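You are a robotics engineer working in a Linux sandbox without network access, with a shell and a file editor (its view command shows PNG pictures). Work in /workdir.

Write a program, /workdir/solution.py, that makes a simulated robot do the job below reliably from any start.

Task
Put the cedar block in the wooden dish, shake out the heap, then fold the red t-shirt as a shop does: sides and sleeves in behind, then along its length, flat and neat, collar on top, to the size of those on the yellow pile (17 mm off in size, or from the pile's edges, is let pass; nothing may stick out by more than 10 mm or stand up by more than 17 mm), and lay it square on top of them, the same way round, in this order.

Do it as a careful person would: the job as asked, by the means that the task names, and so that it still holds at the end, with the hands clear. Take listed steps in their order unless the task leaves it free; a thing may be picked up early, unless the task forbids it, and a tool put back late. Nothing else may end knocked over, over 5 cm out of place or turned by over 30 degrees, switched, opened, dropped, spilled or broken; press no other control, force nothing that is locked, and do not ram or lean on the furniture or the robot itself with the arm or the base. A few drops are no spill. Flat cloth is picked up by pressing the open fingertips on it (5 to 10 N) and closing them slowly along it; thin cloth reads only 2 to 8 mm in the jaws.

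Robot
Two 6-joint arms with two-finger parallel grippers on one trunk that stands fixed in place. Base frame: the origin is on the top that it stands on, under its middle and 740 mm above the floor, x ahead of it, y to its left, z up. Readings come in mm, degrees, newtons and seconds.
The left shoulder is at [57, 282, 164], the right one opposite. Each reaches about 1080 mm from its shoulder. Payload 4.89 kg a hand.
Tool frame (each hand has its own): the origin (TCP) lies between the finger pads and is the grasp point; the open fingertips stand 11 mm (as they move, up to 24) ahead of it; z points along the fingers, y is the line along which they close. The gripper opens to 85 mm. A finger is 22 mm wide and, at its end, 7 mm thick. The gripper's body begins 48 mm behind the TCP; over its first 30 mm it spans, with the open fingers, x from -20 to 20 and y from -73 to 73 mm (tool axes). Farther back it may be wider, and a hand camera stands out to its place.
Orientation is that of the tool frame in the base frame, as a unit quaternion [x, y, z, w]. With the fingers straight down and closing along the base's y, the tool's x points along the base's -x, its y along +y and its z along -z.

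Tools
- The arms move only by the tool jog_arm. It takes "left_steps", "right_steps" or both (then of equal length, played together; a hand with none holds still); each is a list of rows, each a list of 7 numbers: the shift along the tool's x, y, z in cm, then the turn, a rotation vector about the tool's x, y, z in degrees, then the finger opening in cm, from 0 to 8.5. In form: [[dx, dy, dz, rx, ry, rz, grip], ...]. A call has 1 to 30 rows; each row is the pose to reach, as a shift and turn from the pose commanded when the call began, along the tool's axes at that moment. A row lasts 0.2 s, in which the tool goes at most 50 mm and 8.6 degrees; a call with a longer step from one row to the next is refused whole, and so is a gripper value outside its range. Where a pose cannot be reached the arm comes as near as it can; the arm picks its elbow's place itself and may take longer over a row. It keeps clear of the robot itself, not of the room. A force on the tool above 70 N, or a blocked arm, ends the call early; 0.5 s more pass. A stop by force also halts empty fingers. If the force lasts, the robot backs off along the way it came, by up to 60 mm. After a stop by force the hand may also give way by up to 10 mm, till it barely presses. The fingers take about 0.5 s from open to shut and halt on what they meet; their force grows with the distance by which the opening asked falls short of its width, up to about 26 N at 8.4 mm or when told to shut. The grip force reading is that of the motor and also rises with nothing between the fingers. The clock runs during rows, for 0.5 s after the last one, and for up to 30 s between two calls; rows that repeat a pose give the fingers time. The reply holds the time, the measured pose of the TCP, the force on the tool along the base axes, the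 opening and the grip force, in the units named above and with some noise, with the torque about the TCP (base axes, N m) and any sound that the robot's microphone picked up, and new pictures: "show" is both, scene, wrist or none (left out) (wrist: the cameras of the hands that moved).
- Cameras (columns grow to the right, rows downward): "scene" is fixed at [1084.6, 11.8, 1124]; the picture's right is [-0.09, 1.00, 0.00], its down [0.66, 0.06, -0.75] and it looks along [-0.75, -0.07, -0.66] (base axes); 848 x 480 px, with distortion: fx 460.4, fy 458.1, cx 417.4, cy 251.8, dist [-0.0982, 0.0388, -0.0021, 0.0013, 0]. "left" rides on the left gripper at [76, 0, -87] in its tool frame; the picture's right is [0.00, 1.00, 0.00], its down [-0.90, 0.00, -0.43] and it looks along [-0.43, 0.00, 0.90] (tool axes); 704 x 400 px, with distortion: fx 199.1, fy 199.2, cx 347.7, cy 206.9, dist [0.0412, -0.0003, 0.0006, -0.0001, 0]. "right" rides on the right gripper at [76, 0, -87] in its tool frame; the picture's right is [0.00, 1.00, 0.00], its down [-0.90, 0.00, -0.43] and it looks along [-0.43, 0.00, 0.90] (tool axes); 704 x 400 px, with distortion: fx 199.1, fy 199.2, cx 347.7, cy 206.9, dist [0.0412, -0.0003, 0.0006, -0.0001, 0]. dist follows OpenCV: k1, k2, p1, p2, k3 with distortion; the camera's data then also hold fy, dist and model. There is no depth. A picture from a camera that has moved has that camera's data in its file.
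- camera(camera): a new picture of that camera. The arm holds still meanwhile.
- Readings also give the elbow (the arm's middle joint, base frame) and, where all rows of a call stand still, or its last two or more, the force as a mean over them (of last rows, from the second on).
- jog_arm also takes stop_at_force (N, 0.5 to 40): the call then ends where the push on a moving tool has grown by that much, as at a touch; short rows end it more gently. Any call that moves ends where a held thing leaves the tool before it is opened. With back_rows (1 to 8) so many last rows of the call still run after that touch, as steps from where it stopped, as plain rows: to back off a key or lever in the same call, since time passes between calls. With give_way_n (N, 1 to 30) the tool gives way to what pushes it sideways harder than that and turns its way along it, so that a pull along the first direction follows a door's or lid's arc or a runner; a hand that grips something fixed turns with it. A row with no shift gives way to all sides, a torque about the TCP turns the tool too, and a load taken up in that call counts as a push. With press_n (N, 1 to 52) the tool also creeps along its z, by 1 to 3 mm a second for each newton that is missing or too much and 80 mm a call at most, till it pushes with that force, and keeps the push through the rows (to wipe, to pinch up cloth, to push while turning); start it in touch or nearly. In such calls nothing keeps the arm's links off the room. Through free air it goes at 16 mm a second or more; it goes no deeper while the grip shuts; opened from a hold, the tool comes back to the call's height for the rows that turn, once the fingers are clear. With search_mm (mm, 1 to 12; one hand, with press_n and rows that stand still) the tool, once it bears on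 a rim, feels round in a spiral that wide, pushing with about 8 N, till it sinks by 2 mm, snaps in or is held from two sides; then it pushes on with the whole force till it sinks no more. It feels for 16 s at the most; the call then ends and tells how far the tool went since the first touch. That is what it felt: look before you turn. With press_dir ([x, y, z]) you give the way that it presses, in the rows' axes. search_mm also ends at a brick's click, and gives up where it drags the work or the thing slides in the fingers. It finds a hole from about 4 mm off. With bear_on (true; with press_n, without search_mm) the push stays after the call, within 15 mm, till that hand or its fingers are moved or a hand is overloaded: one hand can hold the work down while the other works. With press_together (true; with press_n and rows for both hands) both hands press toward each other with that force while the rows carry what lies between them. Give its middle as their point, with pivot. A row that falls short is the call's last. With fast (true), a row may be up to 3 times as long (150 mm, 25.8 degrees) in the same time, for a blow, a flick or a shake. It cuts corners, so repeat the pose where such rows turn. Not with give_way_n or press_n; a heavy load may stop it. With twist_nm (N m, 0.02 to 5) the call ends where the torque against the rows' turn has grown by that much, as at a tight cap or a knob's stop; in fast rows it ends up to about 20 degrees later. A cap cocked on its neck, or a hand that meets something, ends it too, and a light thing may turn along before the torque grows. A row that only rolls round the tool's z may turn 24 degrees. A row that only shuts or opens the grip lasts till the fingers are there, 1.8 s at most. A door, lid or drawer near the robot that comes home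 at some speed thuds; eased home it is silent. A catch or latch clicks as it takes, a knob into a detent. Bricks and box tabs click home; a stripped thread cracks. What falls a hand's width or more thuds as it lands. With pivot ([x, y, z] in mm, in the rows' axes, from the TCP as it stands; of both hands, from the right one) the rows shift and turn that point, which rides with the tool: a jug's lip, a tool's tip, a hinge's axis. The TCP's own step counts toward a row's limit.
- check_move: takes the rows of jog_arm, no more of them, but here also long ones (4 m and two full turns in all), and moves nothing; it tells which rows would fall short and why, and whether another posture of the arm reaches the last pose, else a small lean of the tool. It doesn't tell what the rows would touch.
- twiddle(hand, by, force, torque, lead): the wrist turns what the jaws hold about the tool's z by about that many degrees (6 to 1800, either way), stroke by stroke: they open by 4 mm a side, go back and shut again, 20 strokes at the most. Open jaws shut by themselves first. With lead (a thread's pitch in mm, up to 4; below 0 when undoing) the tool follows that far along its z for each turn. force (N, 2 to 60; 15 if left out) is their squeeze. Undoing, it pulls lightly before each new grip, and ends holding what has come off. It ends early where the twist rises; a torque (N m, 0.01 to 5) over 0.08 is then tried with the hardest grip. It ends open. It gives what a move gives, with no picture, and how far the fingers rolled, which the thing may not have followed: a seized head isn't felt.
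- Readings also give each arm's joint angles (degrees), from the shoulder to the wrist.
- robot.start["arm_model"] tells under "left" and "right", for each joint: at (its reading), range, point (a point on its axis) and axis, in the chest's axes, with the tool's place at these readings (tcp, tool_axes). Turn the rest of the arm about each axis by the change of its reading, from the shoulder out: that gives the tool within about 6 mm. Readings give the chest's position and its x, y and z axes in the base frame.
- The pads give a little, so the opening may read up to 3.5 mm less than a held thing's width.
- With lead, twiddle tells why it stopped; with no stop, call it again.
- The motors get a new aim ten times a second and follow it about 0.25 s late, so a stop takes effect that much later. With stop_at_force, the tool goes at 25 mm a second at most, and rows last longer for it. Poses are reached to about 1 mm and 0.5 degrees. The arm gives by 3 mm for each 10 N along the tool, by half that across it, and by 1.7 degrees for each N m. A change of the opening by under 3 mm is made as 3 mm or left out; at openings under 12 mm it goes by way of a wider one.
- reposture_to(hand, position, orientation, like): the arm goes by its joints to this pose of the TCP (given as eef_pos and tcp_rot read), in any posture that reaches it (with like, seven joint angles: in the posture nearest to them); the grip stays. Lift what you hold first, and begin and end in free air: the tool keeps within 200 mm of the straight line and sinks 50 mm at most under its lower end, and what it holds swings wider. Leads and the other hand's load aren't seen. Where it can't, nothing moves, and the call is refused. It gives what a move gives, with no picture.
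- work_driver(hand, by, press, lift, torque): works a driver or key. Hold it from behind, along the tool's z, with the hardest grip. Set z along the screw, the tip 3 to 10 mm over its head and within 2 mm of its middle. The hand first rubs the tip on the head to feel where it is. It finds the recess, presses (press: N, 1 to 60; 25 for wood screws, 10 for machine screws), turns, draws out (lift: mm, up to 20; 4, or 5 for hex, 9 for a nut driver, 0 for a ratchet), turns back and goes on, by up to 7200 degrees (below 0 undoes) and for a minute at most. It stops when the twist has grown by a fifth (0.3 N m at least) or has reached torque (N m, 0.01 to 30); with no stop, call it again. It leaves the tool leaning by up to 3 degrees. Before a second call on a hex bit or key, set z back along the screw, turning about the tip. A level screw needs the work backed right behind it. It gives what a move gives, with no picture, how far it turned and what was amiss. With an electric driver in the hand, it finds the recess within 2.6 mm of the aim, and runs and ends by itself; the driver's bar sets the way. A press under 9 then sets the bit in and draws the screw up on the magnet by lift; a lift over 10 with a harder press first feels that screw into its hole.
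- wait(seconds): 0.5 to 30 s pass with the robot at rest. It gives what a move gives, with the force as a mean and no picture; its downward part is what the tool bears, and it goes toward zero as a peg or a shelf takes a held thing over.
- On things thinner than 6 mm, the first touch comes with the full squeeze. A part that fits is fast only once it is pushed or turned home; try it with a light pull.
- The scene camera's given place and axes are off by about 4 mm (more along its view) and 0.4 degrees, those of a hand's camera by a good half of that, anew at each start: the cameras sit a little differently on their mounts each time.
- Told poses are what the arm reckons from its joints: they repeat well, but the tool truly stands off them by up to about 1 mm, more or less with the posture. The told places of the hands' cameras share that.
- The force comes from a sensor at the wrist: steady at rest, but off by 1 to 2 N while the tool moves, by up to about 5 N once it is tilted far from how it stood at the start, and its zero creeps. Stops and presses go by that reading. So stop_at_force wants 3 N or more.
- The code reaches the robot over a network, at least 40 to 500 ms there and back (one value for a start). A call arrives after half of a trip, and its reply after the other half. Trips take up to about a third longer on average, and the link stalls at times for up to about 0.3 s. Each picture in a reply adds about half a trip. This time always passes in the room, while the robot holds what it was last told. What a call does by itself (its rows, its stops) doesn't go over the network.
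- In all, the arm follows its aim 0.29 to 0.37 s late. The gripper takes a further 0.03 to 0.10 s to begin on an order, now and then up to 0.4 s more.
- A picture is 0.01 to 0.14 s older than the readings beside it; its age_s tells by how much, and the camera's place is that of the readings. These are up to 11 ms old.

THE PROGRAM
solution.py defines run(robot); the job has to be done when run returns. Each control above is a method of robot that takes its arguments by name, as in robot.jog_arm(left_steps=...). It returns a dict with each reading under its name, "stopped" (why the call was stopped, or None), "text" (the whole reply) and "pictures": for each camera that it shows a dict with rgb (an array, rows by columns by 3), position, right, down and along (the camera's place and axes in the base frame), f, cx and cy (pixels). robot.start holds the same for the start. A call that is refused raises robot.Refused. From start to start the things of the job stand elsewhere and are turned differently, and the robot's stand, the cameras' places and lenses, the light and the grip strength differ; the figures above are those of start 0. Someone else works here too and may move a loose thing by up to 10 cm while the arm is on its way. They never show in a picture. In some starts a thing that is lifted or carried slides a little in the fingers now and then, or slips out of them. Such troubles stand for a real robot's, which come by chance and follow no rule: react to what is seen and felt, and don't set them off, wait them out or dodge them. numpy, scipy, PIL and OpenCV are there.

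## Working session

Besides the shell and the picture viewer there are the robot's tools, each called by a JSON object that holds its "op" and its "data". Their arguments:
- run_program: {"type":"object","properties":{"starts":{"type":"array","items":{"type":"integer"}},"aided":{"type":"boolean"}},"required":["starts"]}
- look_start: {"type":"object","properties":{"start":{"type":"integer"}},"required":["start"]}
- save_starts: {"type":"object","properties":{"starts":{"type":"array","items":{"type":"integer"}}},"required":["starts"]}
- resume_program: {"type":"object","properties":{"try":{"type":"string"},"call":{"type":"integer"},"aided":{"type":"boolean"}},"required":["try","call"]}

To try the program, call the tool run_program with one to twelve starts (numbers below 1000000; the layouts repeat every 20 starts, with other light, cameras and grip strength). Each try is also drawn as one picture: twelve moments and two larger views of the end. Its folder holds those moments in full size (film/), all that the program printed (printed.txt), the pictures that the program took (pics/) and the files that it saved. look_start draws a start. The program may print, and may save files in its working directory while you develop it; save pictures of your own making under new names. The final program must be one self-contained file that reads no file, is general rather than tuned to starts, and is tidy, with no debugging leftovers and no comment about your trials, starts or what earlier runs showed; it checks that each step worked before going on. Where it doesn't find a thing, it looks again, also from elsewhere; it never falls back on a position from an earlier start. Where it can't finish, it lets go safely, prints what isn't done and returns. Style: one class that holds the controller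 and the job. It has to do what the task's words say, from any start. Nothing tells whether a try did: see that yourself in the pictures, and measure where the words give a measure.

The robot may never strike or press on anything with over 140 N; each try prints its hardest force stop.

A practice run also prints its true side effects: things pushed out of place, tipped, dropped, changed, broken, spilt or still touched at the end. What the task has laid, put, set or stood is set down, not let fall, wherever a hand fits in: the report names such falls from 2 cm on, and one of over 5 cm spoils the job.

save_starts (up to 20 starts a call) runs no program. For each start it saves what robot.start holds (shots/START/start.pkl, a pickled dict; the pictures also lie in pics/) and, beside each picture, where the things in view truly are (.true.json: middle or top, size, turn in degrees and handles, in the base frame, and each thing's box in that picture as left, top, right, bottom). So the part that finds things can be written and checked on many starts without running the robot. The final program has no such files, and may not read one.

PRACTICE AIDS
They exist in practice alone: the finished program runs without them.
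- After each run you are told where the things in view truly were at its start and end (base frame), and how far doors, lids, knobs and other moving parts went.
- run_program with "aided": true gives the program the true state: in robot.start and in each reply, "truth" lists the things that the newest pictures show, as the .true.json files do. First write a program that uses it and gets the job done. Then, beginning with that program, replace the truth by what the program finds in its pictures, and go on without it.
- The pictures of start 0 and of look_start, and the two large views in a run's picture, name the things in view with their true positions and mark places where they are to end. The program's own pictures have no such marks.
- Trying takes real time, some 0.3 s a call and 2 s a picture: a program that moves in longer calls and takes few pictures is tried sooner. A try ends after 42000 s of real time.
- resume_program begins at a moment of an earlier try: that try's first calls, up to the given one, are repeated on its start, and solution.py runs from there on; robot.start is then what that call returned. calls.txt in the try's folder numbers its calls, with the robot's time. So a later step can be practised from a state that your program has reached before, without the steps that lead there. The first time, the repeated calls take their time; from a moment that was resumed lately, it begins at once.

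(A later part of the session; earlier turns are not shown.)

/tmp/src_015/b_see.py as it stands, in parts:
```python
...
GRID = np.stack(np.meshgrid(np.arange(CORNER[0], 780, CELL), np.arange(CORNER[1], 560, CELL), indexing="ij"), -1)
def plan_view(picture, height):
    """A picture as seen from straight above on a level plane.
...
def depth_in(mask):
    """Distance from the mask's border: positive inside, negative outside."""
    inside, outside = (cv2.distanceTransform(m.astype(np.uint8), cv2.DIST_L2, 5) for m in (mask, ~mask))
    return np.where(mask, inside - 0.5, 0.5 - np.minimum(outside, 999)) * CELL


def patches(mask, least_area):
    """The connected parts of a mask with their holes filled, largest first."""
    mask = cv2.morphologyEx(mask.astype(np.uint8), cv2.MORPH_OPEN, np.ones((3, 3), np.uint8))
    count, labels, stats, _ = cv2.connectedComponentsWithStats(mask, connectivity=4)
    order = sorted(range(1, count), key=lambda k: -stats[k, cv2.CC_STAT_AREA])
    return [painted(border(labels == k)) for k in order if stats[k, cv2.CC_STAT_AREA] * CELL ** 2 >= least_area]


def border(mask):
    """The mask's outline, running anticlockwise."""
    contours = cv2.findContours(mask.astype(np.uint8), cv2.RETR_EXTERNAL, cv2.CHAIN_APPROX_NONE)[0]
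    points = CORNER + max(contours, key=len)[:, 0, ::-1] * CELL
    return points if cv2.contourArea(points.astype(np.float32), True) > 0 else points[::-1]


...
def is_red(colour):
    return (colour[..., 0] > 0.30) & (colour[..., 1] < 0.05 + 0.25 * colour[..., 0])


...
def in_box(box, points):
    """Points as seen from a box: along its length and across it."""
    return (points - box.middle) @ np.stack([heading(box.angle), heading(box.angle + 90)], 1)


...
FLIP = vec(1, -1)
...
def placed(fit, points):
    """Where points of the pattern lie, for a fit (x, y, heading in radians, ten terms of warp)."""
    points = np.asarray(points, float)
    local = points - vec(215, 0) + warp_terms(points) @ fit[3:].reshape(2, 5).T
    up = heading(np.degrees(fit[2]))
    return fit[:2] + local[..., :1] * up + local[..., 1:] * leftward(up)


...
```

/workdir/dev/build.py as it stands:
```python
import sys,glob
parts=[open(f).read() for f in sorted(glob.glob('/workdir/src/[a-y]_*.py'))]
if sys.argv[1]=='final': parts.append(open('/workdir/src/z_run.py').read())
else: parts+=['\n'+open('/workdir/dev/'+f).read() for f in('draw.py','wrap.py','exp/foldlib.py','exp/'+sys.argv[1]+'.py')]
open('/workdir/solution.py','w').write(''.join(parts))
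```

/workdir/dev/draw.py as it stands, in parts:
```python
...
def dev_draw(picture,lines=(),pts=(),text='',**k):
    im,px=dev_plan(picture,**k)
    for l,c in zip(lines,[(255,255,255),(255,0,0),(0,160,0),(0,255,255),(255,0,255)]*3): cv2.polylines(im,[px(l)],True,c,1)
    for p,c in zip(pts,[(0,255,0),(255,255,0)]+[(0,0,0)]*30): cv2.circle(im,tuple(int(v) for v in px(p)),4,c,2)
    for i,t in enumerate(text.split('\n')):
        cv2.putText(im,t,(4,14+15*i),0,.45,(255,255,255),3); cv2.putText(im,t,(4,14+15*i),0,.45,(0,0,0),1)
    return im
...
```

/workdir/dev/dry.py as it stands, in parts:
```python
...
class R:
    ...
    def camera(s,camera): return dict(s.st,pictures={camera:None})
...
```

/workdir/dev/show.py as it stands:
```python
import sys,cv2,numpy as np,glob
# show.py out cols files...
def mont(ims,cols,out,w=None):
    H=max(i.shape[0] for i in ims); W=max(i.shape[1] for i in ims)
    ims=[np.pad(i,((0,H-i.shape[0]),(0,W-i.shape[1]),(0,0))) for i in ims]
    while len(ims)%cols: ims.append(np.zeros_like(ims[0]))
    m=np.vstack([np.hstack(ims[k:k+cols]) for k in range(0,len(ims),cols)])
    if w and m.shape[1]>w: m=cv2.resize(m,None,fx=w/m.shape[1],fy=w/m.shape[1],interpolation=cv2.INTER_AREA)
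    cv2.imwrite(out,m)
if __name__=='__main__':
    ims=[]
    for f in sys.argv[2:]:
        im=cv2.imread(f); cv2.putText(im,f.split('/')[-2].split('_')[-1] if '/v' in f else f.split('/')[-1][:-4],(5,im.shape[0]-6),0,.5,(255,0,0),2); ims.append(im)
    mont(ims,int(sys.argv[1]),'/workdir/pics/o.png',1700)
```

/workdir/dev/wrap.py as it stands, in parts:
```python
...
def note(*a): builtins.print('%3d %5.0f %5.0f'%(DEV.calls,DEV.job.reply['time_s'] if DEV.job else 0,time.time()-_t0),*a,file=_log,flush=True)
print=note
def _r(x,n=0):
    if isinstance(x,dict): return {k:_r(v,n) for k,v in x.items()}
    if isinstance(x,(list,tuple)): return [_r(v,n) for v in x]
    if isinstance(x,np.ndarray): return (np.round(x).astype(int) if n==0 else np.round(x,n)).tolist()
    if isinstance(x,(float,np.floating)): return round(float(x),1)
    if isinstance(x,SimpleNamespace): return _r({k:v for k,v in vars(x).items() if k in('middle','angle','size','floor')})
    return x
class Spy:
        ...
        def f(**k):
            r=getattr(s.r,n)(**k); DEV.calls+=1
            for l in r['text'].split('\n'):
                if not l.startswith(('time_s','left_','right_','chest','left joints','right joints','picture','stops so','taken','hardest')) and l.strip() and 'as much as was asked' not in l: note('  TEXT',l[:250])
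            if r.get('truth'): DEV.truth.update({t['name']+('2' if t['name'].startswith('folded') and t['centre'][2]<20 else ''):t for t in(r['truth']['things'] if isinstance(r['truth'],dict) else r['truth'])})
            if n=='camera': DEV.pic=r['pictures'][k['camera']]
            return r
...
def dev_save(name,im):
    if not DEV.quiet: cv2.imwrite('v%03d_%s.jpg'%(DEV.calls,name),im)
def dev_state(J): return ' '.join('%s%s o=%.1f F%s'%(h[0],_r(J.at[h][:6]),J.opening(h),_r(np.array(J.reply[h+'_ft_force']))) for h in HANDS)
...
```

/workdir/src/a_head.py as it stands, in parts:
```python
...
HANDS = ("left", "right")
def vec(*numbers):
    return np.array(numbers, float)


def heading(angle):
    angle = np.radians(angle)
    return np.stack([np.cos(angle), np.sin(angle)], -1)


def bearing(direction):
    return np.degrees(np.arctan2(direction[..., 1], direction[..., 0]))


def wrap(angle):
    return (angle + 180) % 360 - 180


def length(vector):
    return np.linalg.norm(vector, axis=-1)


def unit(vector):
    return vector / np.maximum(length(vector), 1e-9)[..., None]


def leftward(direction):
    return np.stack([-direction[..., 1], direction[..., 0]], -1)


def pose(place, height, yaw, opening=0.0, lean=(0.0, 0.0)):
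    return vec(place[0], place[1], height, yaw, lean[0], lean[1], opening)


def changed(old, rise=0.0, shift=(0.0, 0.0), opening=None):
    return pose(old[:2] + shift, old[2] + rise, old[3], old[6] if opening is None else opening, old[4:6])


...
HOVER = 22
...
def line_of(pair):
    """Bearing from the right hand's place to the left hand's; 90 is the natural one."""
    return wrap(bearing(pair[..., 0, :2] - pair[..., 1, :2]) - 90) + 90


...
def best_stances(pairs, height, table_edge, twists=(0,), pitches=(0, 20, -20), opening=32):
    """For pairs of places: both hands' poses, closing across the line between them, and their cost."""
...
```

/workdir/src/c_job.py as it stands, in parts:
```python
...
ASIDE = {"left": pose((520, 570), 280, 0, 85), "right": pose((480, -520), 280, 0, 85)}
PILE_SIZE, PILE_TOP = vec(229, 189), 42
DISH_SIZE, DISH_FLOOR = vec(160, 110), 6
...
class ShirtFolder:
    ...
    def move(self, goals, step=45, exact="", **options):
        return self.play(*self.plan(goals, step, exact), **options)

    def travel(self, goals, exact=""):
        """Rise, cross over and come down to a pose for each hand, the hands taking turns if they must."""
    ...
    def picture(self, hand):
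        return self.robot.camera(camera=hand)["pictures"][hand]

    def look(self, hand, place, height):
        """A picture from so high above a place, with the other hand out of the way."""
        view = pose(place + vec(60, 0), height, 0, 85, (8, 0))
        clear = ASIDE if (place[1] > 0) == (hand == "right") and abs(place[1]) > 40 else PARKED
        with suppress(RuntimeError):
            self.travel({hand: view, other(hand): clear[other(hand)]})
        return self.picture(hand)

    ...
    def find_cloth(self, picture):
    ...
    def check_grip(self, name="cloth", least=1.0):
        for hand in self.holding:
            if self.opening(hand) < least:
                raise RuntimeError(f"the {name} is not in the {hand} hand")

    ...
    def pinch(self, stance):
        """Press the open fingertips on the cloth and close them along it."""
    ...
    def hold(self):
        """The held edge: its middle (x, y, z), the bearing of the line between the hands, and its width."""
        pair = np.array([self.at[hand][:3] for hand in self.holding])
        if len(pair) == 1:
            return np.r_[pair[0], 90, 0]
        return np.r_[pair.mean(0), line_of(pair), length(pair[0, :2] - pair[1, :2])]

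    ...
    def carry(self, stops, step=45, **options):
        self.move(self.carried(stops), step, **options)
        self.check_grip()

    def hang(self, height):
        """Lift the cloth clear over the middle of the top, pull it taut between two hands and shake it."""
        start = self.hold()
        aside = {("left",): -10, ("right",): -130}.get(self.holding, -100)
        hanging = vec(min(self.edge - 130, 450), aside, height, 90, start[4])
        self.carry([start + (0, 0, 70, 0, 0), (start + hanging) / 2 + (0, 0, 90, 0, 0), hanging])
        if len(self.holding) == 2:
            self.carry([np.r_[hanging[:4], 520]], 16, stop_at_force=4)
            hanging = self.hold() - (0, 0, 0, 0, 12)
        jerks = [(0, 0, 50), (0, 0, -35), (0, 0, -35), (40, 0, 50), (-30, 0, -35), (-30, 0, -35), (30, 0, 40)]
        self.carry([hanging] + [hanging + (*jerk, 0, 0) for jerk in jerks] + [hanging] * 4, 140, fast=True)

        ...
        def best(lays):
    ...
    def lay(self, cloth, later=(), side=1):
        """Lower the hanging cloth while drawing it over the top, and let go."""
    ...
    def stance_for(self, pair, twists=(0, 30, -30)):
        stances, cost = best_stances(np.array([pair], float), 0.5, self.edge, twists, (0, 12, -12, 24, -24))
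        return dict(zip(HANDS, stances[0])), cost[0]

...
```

```bash
cd /workdir && cat > dev/exp/foldlib.py <<'E'
def truth_all():
    t=DEV.truth.get('red t-shirt'); return t and {k:(_r(np.array(v)) if isinstance(v,list) else v) for k,v in t.items() if k in('top_z','corners','own_corners','neck')}
def mkbox(c,a,size):
    b=SimpleNamespace(middle=vec(*c[:2]),angle=a,size=size); b.mask=(abs(in_box(b,GRID))<size/2).all(-1); return b
def setup2(J):
    J.edge=626.; DEV.step='fold'; DEV.quiet=False; J.pile=mkbox((453,229),183.,PILE_SIZE); J.dish=mkbox((490,-513),172,DISH_SIZE)
    ShirtFolder.pinch=pinch2
class Fr:
    "origin at the hem end of a straight edge, a = toward the collar, b = into the cloth"
    def __init__(s,o,a,sg): s.o,s.a,s.sg=o,a,sg; s.b=leftward(a)*sg
    def loc(s,p): d=np.asarray(p,float)[...,:2]-s.o; return np.stack([d@s.a,d@s.b],-1)
    def at(s,q): q=np.asarray(q,float); return s.o+q[...,:1]*s.a+q[...,1:]*s.b
def refine(F,m,lo=20,hi=370):
    pts=border(m)
    for tol in(45,15,6):
        q=F.loc(pts); s=(q[:,0]>lo)&(q[:,0]<hi)&(abs(q[:,1])<tol); k,c=np.polyfit(q[s,0],q[s,1],1); F=Fr(F.o+F.b*c,unit(F.a+F.b*k),F.sg)
    q=F.loc(pts); s=(q[:,1]>25)&(q[:,1]<160)&(q[:,0]<80); return Fr(F.o+F.a*np.median(q[s,0]),F.a,F.sg)
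def snap(J,name,F,mid,h=380,z=6,hand='right',fix=None,box=(0,434,189)):
    place=F.at(mid); p=J.look(hand,np.clip(place,(230,-330),(520,330)),h); colour,seen=plan_view(p,z); m=patches(ndimage.binary_closing(is_red(colour)&seen&(GRID[...,0]<J.edge+25),iterations=2),9000)[0]
    if fix: F=refine(F,m,*fix)
    q=F.loc(GRID[m]); prof=[]
    for u in(15,60,120,180,220,260,300,340,375,395):
        s=abs(q[:,0]-u)<4
        if s.any(): prof.append('%d:%d/%d'%(u,q[s,1].min(),q[s,1].max()))
    note(name,'F',_r(F.o),_r(bearing(F.a)),F.sg,'u %d..%d'%(q[:,0].min(),q[:,0].max()),' '.join(prof),truth_all())
    R=F.at([(box[0],0),(box[1],0),(box[1],box[2]),(box[0],box[2])]); w=260 if box[0]==0 else 180
    dev_save(name,dev_draw(p,[R[:1],R],(),name,height=z,box=(place[0]-w,place[0]+w,place[1]-w,place[1]+w),s=w/210)); return m,F
def pinch2(J,stance,drift=(0,0),z=0):
    J.travel({**{hand: ASIDE[hand] for hand in HANDS}, **{h: changed(p, HOVER+z) for h, p in stance.items()}}, "end")
    o=max(p[6] for p in stance.values()); steps=[(12,o),(6,o),(2,o),(0,o),(0,o),(0,(o+13)/2),(0,13),(0,0),(0,0)]
    J.move({h:[changed(g,rise,np.array(drift)*(o-max(op,4))/2,op) for rise,op in steps] for h,g in stance.items()},exact='all'); J.holding=tuple(stance); note('pinched',dev_state(J)); J.check_grip()
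def sweep(J,way,far=34,op=20,rise=0):
    hands,J.holding=J.holding,(); note('release',dev_state(J))
    J.move({h:[changed(J.at[h],0,way*4,op),changed(J.at[h],0,way*8,op)]+[changed(J.at[h],rise*f,way*(8+f*(far-8)),op) for f in(.33,.66,1)]+[changed(J.at[h],50,way*(far+10),op)] for h in hands},30)
def fold_over(J,places,targets,land=(8,8),arc=.75,tilt=0,opening=32,far=34):
    "places: the middle of the bite; targets: where the foot of the bite goes"
    places,targets=np.array(places),np.array(targets); way=unit((targets-places).sum(0)); best=None
    for o in([0,1],[1,0]):
        tw=wrap(2*(bearing(way)+90-line_of(places[o])))/2
        st,c=best_stances(places[o][None],.5,J.edge,(tw,),(0,12,-12,24,-24),opening); c=c+best_stances(targets[o][None],8,J.edge,(tw,),(0,22,-22,44,-44),opening)[1]
        if best is None or c[0]<best[0]: best=c[0],st[0],o
    c,st,o=best; note('fold stance',_r(c),_r(st))
    J.pinch(dict(zip(HANDS,st)),way); goals={}
    for h,k in zip(HANDS,o):
        a=J.at[h]; r=length(targets[k]-a[:2])/2
        goals[h]=[pose(a[:2]+(targets[k]-a[:2])*(1-np.cos(t))/2,max(arc*r,28)*np.sin(t)+land[k]*(t/np.pi)**.5,a[3],0,a[4:6]*(1-t/np.pi)+way*tilt*t/np.pi) for t in np.linspace(0,np.pi,15)[1:]]
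        goals[h]+=[goals[h][-1]]
    J.move(goals,30); J.check_grip(); sweep(J,way,far)
def second_side(J,F,m,W=190,bite=28,**k):
    depth=depth_in(m); pts=border(m); q=F.loc(pts); s=q[:,0]>220
    cuff=pts[s][(q[s]@vec(.1,1)).argmax()]; side=np.median(q[(q[:,0]>15)&(q[:,0]<60)&(q[:,1]>150),1]); c=F.loc(cuff)
    foot=np.array([(16,side-bite),(c[0],c[1]-bite-4)]); note('side',_r(foot))
    fold_over(J,F.at(foot+(0,14)),F.at(foot*FLIP+(0,2*W)),**k)
def hem_up(J,F,m,W,fold=205,**k):
    foot=np.array([(28,22),(28,W-22)],float); fold_over(J,F.at(foot-(14,0)),F.at(foot*(-1,1)+(2*fold,0)),**k)
E
cat > dev/exp/d3.py <<'E'
def experiment(J):
    setup2(J); sh=J.find_cloth(J.picture('right')); vf=84
    pair=placed(sh.fit,[(390,-vf),(14,-vf)]); st,c=J.stance_for(pair,(0,)); note('stance',_r(st),c)
    J.pinch(st); w0=J.hold()[4]; J.hang(380); note('width',w0,J.hold()[4]); J.carry([J.hold()+(0,0,0,0,5)])
    cloth=np.array([(0,-203),(233,-203),(233,53),(326,115),(221,187),(85,231),(0,202)],float)
    both=lambda p:[p,p[::-1]]
    J.lay(cloth,[[[(15,193),(155,193)]],both([(15,-189),(155,-189)]),both([(219,-189),(307,109)]),both([(139,-189),(51,109)])])
    L,R=J.ends; a=unit(L-R); F=Fr(R-a*14,a,-1)
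    m,F=snap(J,'side1',F,(210,150),fix=(20,370),h=420)
    second_side(J,F,m,land=(8,11)); m,F=snap(J,'side2',F,(210,95),fix=(20,370))
    q=F.loc(GRID[m]); W=np.median([q[abs(q[:,0]-u)<4,1].max() for u in(15,30,60)])
    hem_up(J,F,m,W,land=(13,13)); snap(J,'half',F,(320,95),h=300,z=12,box=(205,434,189))
E
python3 dev/build.py d3 && python3 -c "import solution"
```

```text
(no output)
```

{"op": "resume_program", "data": {"try": "015_start2", "call": 65, "aided": true}}

```text
start 2: the program ran to its end; ended at 236 s after 6 calls; force stops 0; side effects: child tee is still touched; picture: runs/018_start2/film.png
truly, at the start (base frame, mm): cedar block middle [471.0, 230.0, 51.0], turned 107.0 degrees; wooden dish top [490.0, -513.0, 5.0], turned 82.0 degrees; red t-shirt middle [179.0, 98.0, 31.0], its own corners (two of the hem, then the upper outer ends) [[247.0, 100.0, 2.0], [188.0, 96.0, 2.0], [145.0, 196.0, 1.0], [234.0, 23.0, 1.0]], the middle of its top edge [79.0, 107.0, 2.0], 20% lying open; folded child t-shirt middle [453.0, 229.0, 31.0], turned 93.0 degrees; folded child t-shirt middle [455.0, 232.0, 10.0], turned 91.0 degrees
truly, at the end (base frame, mm): cedar block middle [491.0, -512.0, 14.0], turned 172.0 degrees; wooden dish top [490.0, -513.0, 5.0], turned 82.0 degrees; red t-shirt middle [454.0, -353.0, 158.0], its own corners (two of the hem, then the upper outer ends) [[489.0, -331.0, 356.0], [401.0, -397.0, 171.0], [462.0, -389.0, 7.0], [509.0, -464.0, 125.0]], the middle of its top edge [416.0, -313.0, 3.0], 10% lying open; folded child t-shirt middle [453.0, 229.0, 31.0], turned 93.0 degrees; folded child t-shirt middle [455.0, 232.0, 10.0], turned 91.0 degrees; wooden dish middle [490.0, -513.0, 12.0], turned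 82.0 degrees
FAIL RuntimeError('the cloth is not in the left hand') 236 168
```

```bash
cd /workdir && cut -c1-300 runs/018_start2/log.txt | grep -v "^  *File\|^    "; python3 - <<'E'
import cv2,glob,sys
sys.path.insert(0,'/workdir/dev'); from show import mont
fs=sorted(glob.glob('/workdir/runs/018_start2/film/*.png')); print([f[-12:] for f in fs])
ims=[cv2.imread(f) for f in fs[-4:]]; print(ims[0].shape)
mont([i[30:400,180:640] for i in ims],4,'/workdir/pics/o.png',1500)
E
```

```text
  1   214     2 cloth top0.80 hem0.98 ov0.94 w15 dn whole {'lies_open': 0.94, 'top_z': 32, 'own_corners': [[266, -455, 5], [96, -181, 5], [359, -27, 1], [551, -327, 8]], 'neck': [543, -107, 2]}
  1   214     2 stance {'left': [570, -205, 0, -150, 0, 0, 32], 'right': [245, -389, 4, 30, 21, 12, 32]} 14.4
  4   229   101 pinched l[570, -205, 0, -150, 0, 0] o=4.0 F[1, -1, 3] r[245, -389, 4, 30, 21, 12] o=2.9 F[-1, 2, 14]
  6   236   168 Traceback (most recent call last):
RuntimeError: the cloth is not in the left hand

['/00_213s.png', '/01_213s.png', '/02_213s.png', '/03_229s.png', '/04_229s.png', '/05_229s.png', '/06_229s.png', '/07_229s.png', '/08_229s.png', '/09_236s.png', '/10_236s.png', '/11_236s.png']
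(400, 640, 3)
```

View /workdir/pics/o.png

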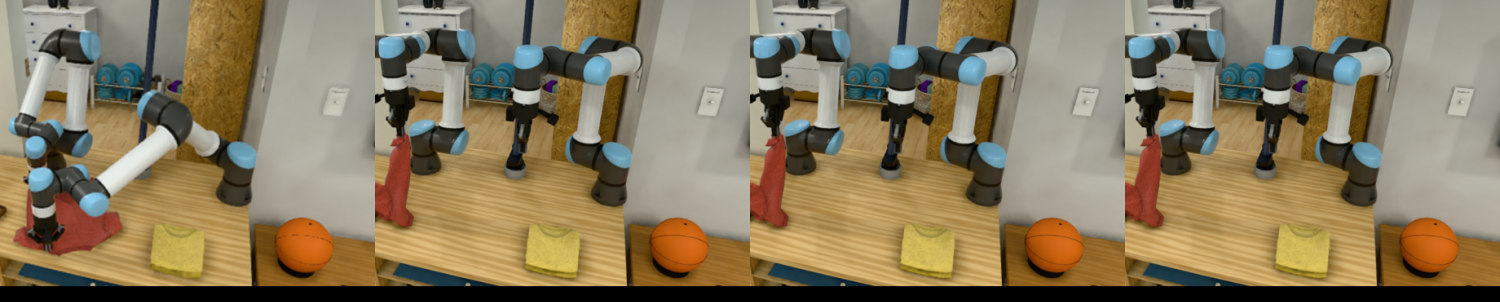

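```bash
cd /workdir && python3 - <<'E'
s=open('src/c_job.py').read()
s=s.replace('''    def hang(self, height):
        """Lift the cloth clear over the middle of the top, pull it taut between two hands and shake it."""''','''    def hang(self, height, width=None):
        """Lift the cloth clear over the middle of the top, pull it taut between two hands and shake it."""''')
s=s.replace('''aside, height, 90, start[4])''','''aside, height, 90, width or start[4])''')
s=s.replace('''        if len(self.holding) == 2:
            self.carry([np.r_[hanging[:4], 520]], 16, stop_at_force=4)''','''        if len(self.holding) == 2 and not width:
            self.carry([np.r_[hanging[:4], 520]], 16, stop_at_force=3)''')
open('src/c_job.py','w').write(s)
s=open('dev/exp/d3.py').read()
s=s.replace("J.hang(380); note('width',w0,J.hold()[4]); J.carry([J.hold()+(0,0,0,0,5)])","J.hang(380,w0+6)").replace("(390,-vf),(14,-vf)","(386,-vf),(16,-vf)").replace("R-a*14","R-a*16")
open('dev/exp/d3.py','w').write(s)
E
python3 dev/build.py d3
```

```text
(no output)
```

{"op": "resume_program", "data": {"try": "015_start2", "call": 65, "aided": true}}

```text
start 2: the program ran to its end; ended at 299 s after 26 calls; force stops 0; side effects: none; picture: runs/019_start2/film.png
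truly, at the start (base frame, mm): cedar block middle [471.0, 230.0, 51.0], turned 107.0 degrees; wooden dish top [490.0, -513.0, 5.0], turned 82.0 degrees; red t-shirt middle [179.0, 98.0, 31.0], its own corners (two of the hem, then the upper outer ends) [[247.0, 100.0, 2.0], [188.0, 96.0, 2.0], [145.0, 196.0, 1.0], [234.0, 23.0, 1.0]], the middle of its top edge [79.0, 107.0, 2.0], 20% lying open; folded child t-shirt middle [453.0, 229.0, 31.0], turned 93.0 degrees; folded child t-shirt middle [455.0, 232.0, 10.0], turned 91.0 degrees
truly, at the end (base frame, mm): cedar block middle [491.0, -512.0, 14.0], turned 172.0 degrees; wooden dish top [490.0, -513.0, 5.0], turned 82.0 degrees; red t-shirt middle [304.0, -40.0, 12.0], its own corners (two of the hem, then the upper outer ends) [[230.0, 54.0, 8.0], [335.0, 90.0, 11.0], [268.0, -40.0, 11.0], [336.0, -12.0, 11.0]], the middle of its top edge [264.0, 55.0, 2.0], 29% lying open; folded child t-shirt middle [453.0, 229.0, 31.0], turned 93.0 degrees; folded child t-shirt middle [455.0, 232.0, 10.0], turned 91.0 degrees
ok 298 624
```

```bash
cd /workdir && cut -c13-420 runs/019_start2/log.txt | sed "s/, /,/g; s/'corners.*'top_z/'top_z/" | grep -v "cloth top"; python3 dev/show.py 3 runs/019_start2/v*{side1,side2,half}.jpg
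```

```text
  1 stance {'left': [566,-207,0,-150,0,0,32],'right': [247,-388,4,30,21,12,32]} 14.4
108 pinched l[566,-207,0,-150,0,0] o=4.0 F[0,0,3] r[247,-388,4,30,21,12] o=2.5 F[0,0,11]
236 hung [450,-100,380,90,374] l[450,87,380,-90,0,0] o=4.0 F[1,0,0] r[450,-287,380,90,0,0] o=2.5 F[1,1,-1]
237 lay at [261,-175,112]
322 release l[191,-2,7,-68,0,0] o=4.0 F[1,1,0] r[331,-348,7,112,0,0] o=2.5 F[2,1,1]
339 side1 F [338,-364] 112.6 -1 u -8..422 15:1/240 60:-1/240 120:0/242 180:-1/245 220:0/246 260:0/302 300:0/336 340:-1/303 375:0/243 395:-2/202 {'top_z': 22.0,'own_corners': [[390,-340,8],[555,-283,2],[521,58,6],[331,-10,12]],'neck': [255,54,2]}
339 side [[16,211],[308,306]]
339 fold stance 7.2 [[515,43,0,-67,0,0,32],[540,-263,0,113,0,0,32]]
365 pinched l[502,38,0,-67,0,0] o=2.1 F[2,1,4] r[527,-268,0,113,0,0] o=2.1 F[3,1,4]
405 release l[288,-52,11,-67,0,0] o=2.1 F[1,0,0] r[487,-285,8,113,0,0] o=2.1 F[0,0,1]
433 side2 F [338,-365] 112.4 -1 u -12..424 15:1/197 60:0/194 120:0/194 180:0/194 220:-1/193 260:0/191 300:0/191 340:0/190 375:0/191 395:-1/189 {'top_z': 29.0,'own_corners': [[391,-339,8],[490,-308,16],[267,-41,15],[335,-10,11]],'neck': [259,53,2]}
433 fold stance 0.0 [[494,-286,0,-158,0,0,32],[353,-344,0,22,0,0,32]]
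478 pinched l[489,-273,0,-158,0,0] o=4.8 F[1,-1,5] r[348,-331,0,22,0,0] o=4.0 F[2,-2,11]
588 release l[354,54,13,-158,0,0] o=4.8 F[0,0,1] r[213,-4,13,22,0,0] o=4.0 F[1,1,2]
624 half F [338,-365] 112.4 -1 u 208..429 220:1/193 260:-5/194 300:-5/200 340:-1/203 375:1/203 395:2/203 {'top_z': 38.0,'own_corners': [[230,54,8],[335,90,11],[268,-40,11],[336,-12,11]],'neck': [264,55,2]}
```

View /workdir/pics/o.png

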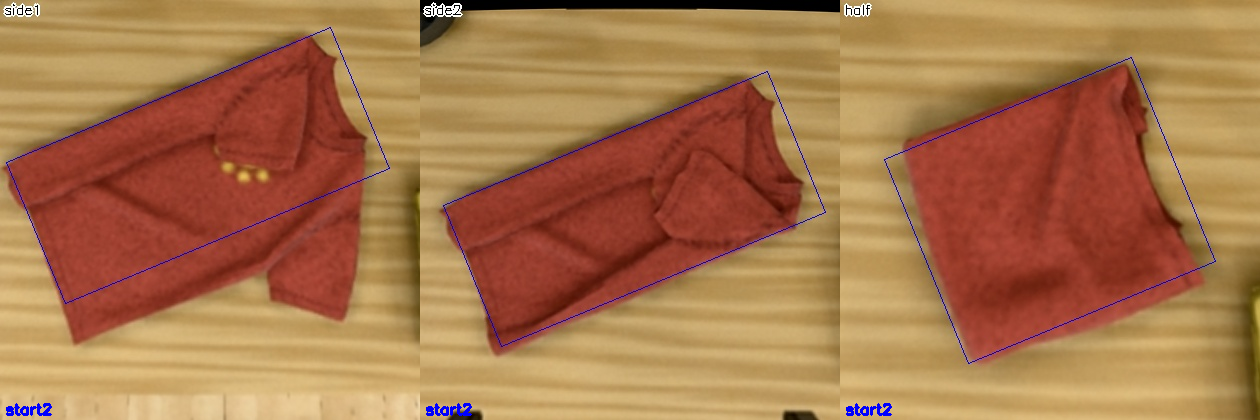

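```bash
cd /workdir && python3 - <<'E'
s=open('dev/exp/foldlib.py').read()
s=s.replace("def second_side(J,F,m,W=190,","def second_side(J,F,m,W=(174,185),").replace("F.at(foot*FLIP+(0,2*W))","F.at(foot*FLIP+2*np.outer(W,(0,1)))")
s=s[:s.index('def hem_up')]+'''def hem_up(J,F,m,fold=200,**k):
    q=F.loc(GRID[m]); mid=lambda us:np.median([(q[abs(q[:,0]-u)<4,1].max()+q[abs(q[:,0]-u)<4,1].min())/2 for u in us]); c0,c1=mid((15,30,60)),mid((340,360,380))
    foot=np.array([(28,c0-66),(28,c0+66)],float); fold_over(J,F.at(foot-(14,0)),F.at(foot*(-1,1)+(2*fold,c1-c0)),**k)
def transfer(J,F,m,land=13,far=34,half=70,drag=25,bite=28):
    q=F.loc(GRID[m]); lo,hi=q[:,0].min(),q[:,0].max(); c=np.median([(q[abs(q[:,0]-u)<4,1].max()+q[abs(q[:,0]-u)<4,1].min())/2 for u in(250,300,350,380)])
    e=np.mean([q[abs(q[:,1]-c-v)<10,0].max() for v in(half,-half)]); e=min(e,hi-10); note('packet',lo,hi,c,e)
    pair=F.at([(e-bite+14,c+half*F.sg),(e-bite+14,c-half*F.sg)]); st,cost=J.stance_for(pair,(0,)); note('stance',_r(st),cost)
    J.pinch(st,-F.a); s=J.hold(); L=e-bite-lo; out=np.r_[-F.a,0,0,0]; Z=vec(0,0,1,0,0)
    P=J.pile; d=heading(P.angle); line=P.angle-90; end=e-bite-(lo+hi)/2
    stop=lambda k,z:np.r_[P.middle+d*k,PILE_TOP+z,line,s[4]]; k0=end-L-drag
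    J.carry([s+out*10+Z*50,s+out*60+Z*140,s+out*120+Z*(L+PILE_TOP+50),stop(k0,L+50)]+[stop(k0,L+50)]*3,30)
    note('over pile',dev_state(J)); p=J.picture('left'); dev_save('hang',np.asarray(J.robot.camera(camera='scene')['pictures']['scene']['rgb'])[60:420,300:720,::-1])
    J.carry([stop(k0,L+15)]+[stop(k0+(L+drag)*f,land+(L+15-land)*g) for f,g in((.15,.94),(.35,.8),(.55,.62),(.75,.39),(.9,.17),(1,0),(1,0))],18)
    sweep(J,d,far)
def final(J,name='final'):
    P=J.pile; F=Fr(P.middle-heading(P.angle)*(114.5+205)-leftward(heading(P.angle))*94.5,heading(P.angle),1)
    snap(J,name,F,(319.5,94.5),h=330,z=54,hand='left',box=(205,434,189))
    dev_save(name+'s',np.asarray(J.look('left',P.middle+(100,0),200)['rgb'])[...,::-1])
'''
open('dev/exp/foldlib.py','w').write(s)
s=open('dev/exp/d3.py').read()
s=s.replace("(386,-vf),(16,-vf)","(384,-91),(16,-79)")
s=s[:s.index("    q=F.loc(GRID[m]); W=")]+'''    hem_up(J,F,m,land=(13,13)); m,F=snap(J,'half',F,(320,95),h=300,z=12,box=(205,434,189))
    transfer(J,F,m); final(J)
'''
open('dev/exp/d3.py','w').write(s)
E
python3 dev/build.py d3 && python3 -c "import solution"
```

```text
(no output)
```

{"op": "resume_program", "data": {"try": "015_start2", "call": 65, "aided": true}}

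```text
start 2: the program ran to its end; ended at 341 s after 39 calls; force stops 0; side effects: none; picture: runs/020_start2/film.png
truly, at the start (base frame, mm): cedar block middle [471.0, 230.0, 51.0], turned 107.0 degrees; wooden dish top [490.0, -513.0, 5.0], turned 82.0 degrees; red t-shirt middle [179.0, 98.0, 31.0], its own corners (two of the hem, then the upper outer ends) [[247.0, 100.0, 2.0], [188.0, 96.0, 2.0], [145.0, 196.0, 1.0], [234.0, 23.0, 1.0]], the middle of its top edge [79.0, 107.0, 2.0], 20% lying open; folded child t-shirt middle [453.0, 229.0, 31.0], turned 93.0 degrees; folded child t-shirt middle [455.0, 232.0, 10.0], turned 91.0 degrees
truly, at the end (base frame, mm): cedar block middle [491.0, -512.0, 14.0], turned 172.0 degrees; wooden dish top [490.0, -513.0, 5.0], turned 82.0 degrees; red t-shirt middle [449.0, 190.0, 49.0], its own corners (two of the hem, then the upper outer ends) [[380.0, 255.0, 58.0], [361.0, 167.0, 70.0], [416.0, 126.0, 30.0], [451.0, 113.0, 34.0]], the middle of its top edge [372.0, 94.0, 10.0], 30% lying open; folded child t-shirt middle [453.0, 229.0, 31.0], turned 93.0 degrees; folded child t-shirt middle [455.0, 233.0, 10.0], turned 91.0 degrees; wooden dish middle [490.0, -513.0, 12.0], turned 82.0 degrees
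ok 340 847
```

```bash
cd /workdir && ls runs | tail -5 && ls runs/020_start2 | head -50 && cut -c13-420 runs/020_start2/log.txt | sed "s/, /,/g; s/'corners.*'top_z/'top_z/"
```

```text
016_start3
017_start2
018_start2
019_start2
020_start2
calls.txt
film
film.png
log.txt
pics
printed.txt
solution.py
v011_side1.jpg
v017_side2.jpg
v025_half.jpg
v033_hang.jpg
v037_final.jpg
v039_finals.jpg
  2 cloth top0.80 hem0.98 ov0.94 w15 dn whole {'lies_open': 0.94,'top_z': 32,'own_corners': [[266,-455,5],[96,-181,5],[359,-27,1],[551,-327,8]],'neck': [543,-107,2]}
  2 stance {'left': [569,-215,0,-152,0,0,32],'right': [244,-384,4,28,21,11,32]} 14.4
130 pinched l[569,-215,0,-152,0,0] o=4.4 F[0,1,3] r[244,-384,4,28,21,11] o=2.9 F[0,0,12]
222 hung [450,-100,380,90,372] l[450,86,380,-90,0,0] o=4.0 F[1,-1,-1] r[450,-286,380,90,0,0] o=2.9 F[1,0,-1]
222 lay at [261,-175,112]
310 release l[191,-3,7,-68,0,0] o=4.4 F[1,0,1] r[331,-347,7,112,0,0] o=2.9 F[2,1,3]
330 side1 F [338,-368] 111.8 -1 u -11..422 15:-2/232 60:0/233 120:-1/237 180:1/240 220:0/242 260:1/303 300:0/336 340:-2/298 375:-3/239 395:-2/199 {'top_z': 22.0,'own_corners': [[392,-337,8],[549,-296,2],[527,50,7],[332,-4,12]],'neck': [262,52,2]}
330 side [[16,204],[306,306]]
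330 fold stance 7.7 [[521,35,0,-68,0,0,32],[534,-272,0,112,0,0,32]]
372 pinched l[508,30,0,-68,0,0] o=3.6 F[2,1,4] r[521,-277,0,112,0,0] o=2.5 F[2,1,5]
428 release l[283,-60,11,-68,0,0] o=3.2 F[0,0,1] r[465,-299,8,112,0,0] o=2.5 F[1,0,3]
458 side2 F [338,-369] 111.6 -1 u -15..423 15:0/177 60:-1/181 120:-1/182 180:0/182 220:0/185 260:1/182 300:-1/182 340:-1/181 375:-2/182 395:-2/174 {'top_z': 36.0,'own_corners': [[395,-336,8],[462,-323,19],[259,-53,16],[334,-4,12]],'neck': [265,51,2]}
458 fold stance 10.1 [[478,-299,0,-159,0,0,32],[355,-348,0,21,0,0,32]]
488 pinched l[473,-286,0,-159,0,0] o=5.1 F[1,-1,6] r[350,-335,0,21,0,0] o=4.8 F[2,-2,11]
561 release l[347,34,13,-159,0,8] o=3.2 F[-1,0,5] r[224,-14,13,21,0,0] o=4.0 F[1,1,2]
599 half F [338,-369] 111.6 -1 u 199..417 220:-6/186 260:-6/183 300:-5/185 340:-3/185 375:-2/183 395:-2/176 {'top_z': 35.0,'own_corners': [[254,20,5],[313,63,8],[260,-56,11],[337,-14,8]],'neck': [270,46,2]}
599 packet 199.83357676170274 417.7465352620916 89.6382016870124 407.73456626975656
599 stance {'left': [212,4,2,22,-11,-4,32],'right': [342,56,2,202,11,4,32]} 7.2
650 pinched l[217,-9,2,22,-11,-4] o=5.1 F[-1,5,16] r[347,43,2,202,11,4] o=5.5 F[-1,3,14]
744 over pile l[583,306,272,-87,0,0] o=4.4 F[1,0,-1] r[590,166,272,93,0,0] o=5.1 F[0,0,0]
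813 release l[378,295,55,-87,8,0] o=4.4 F[0,0,0] r[386,155,55,93,0,0] o=5.1 F[2,0,1]
845 final F [767,340] -177.0 1 u 212..449 220:150/186 260:20/198 300:4/208 340:-1/220 375:-3/226 395:-2/227 {'top_z': 81.0,'own_corners': [[380,255,58],[361,167,70],[416,126,30],[451,113,34]],'neck': [372,94,10]}
```

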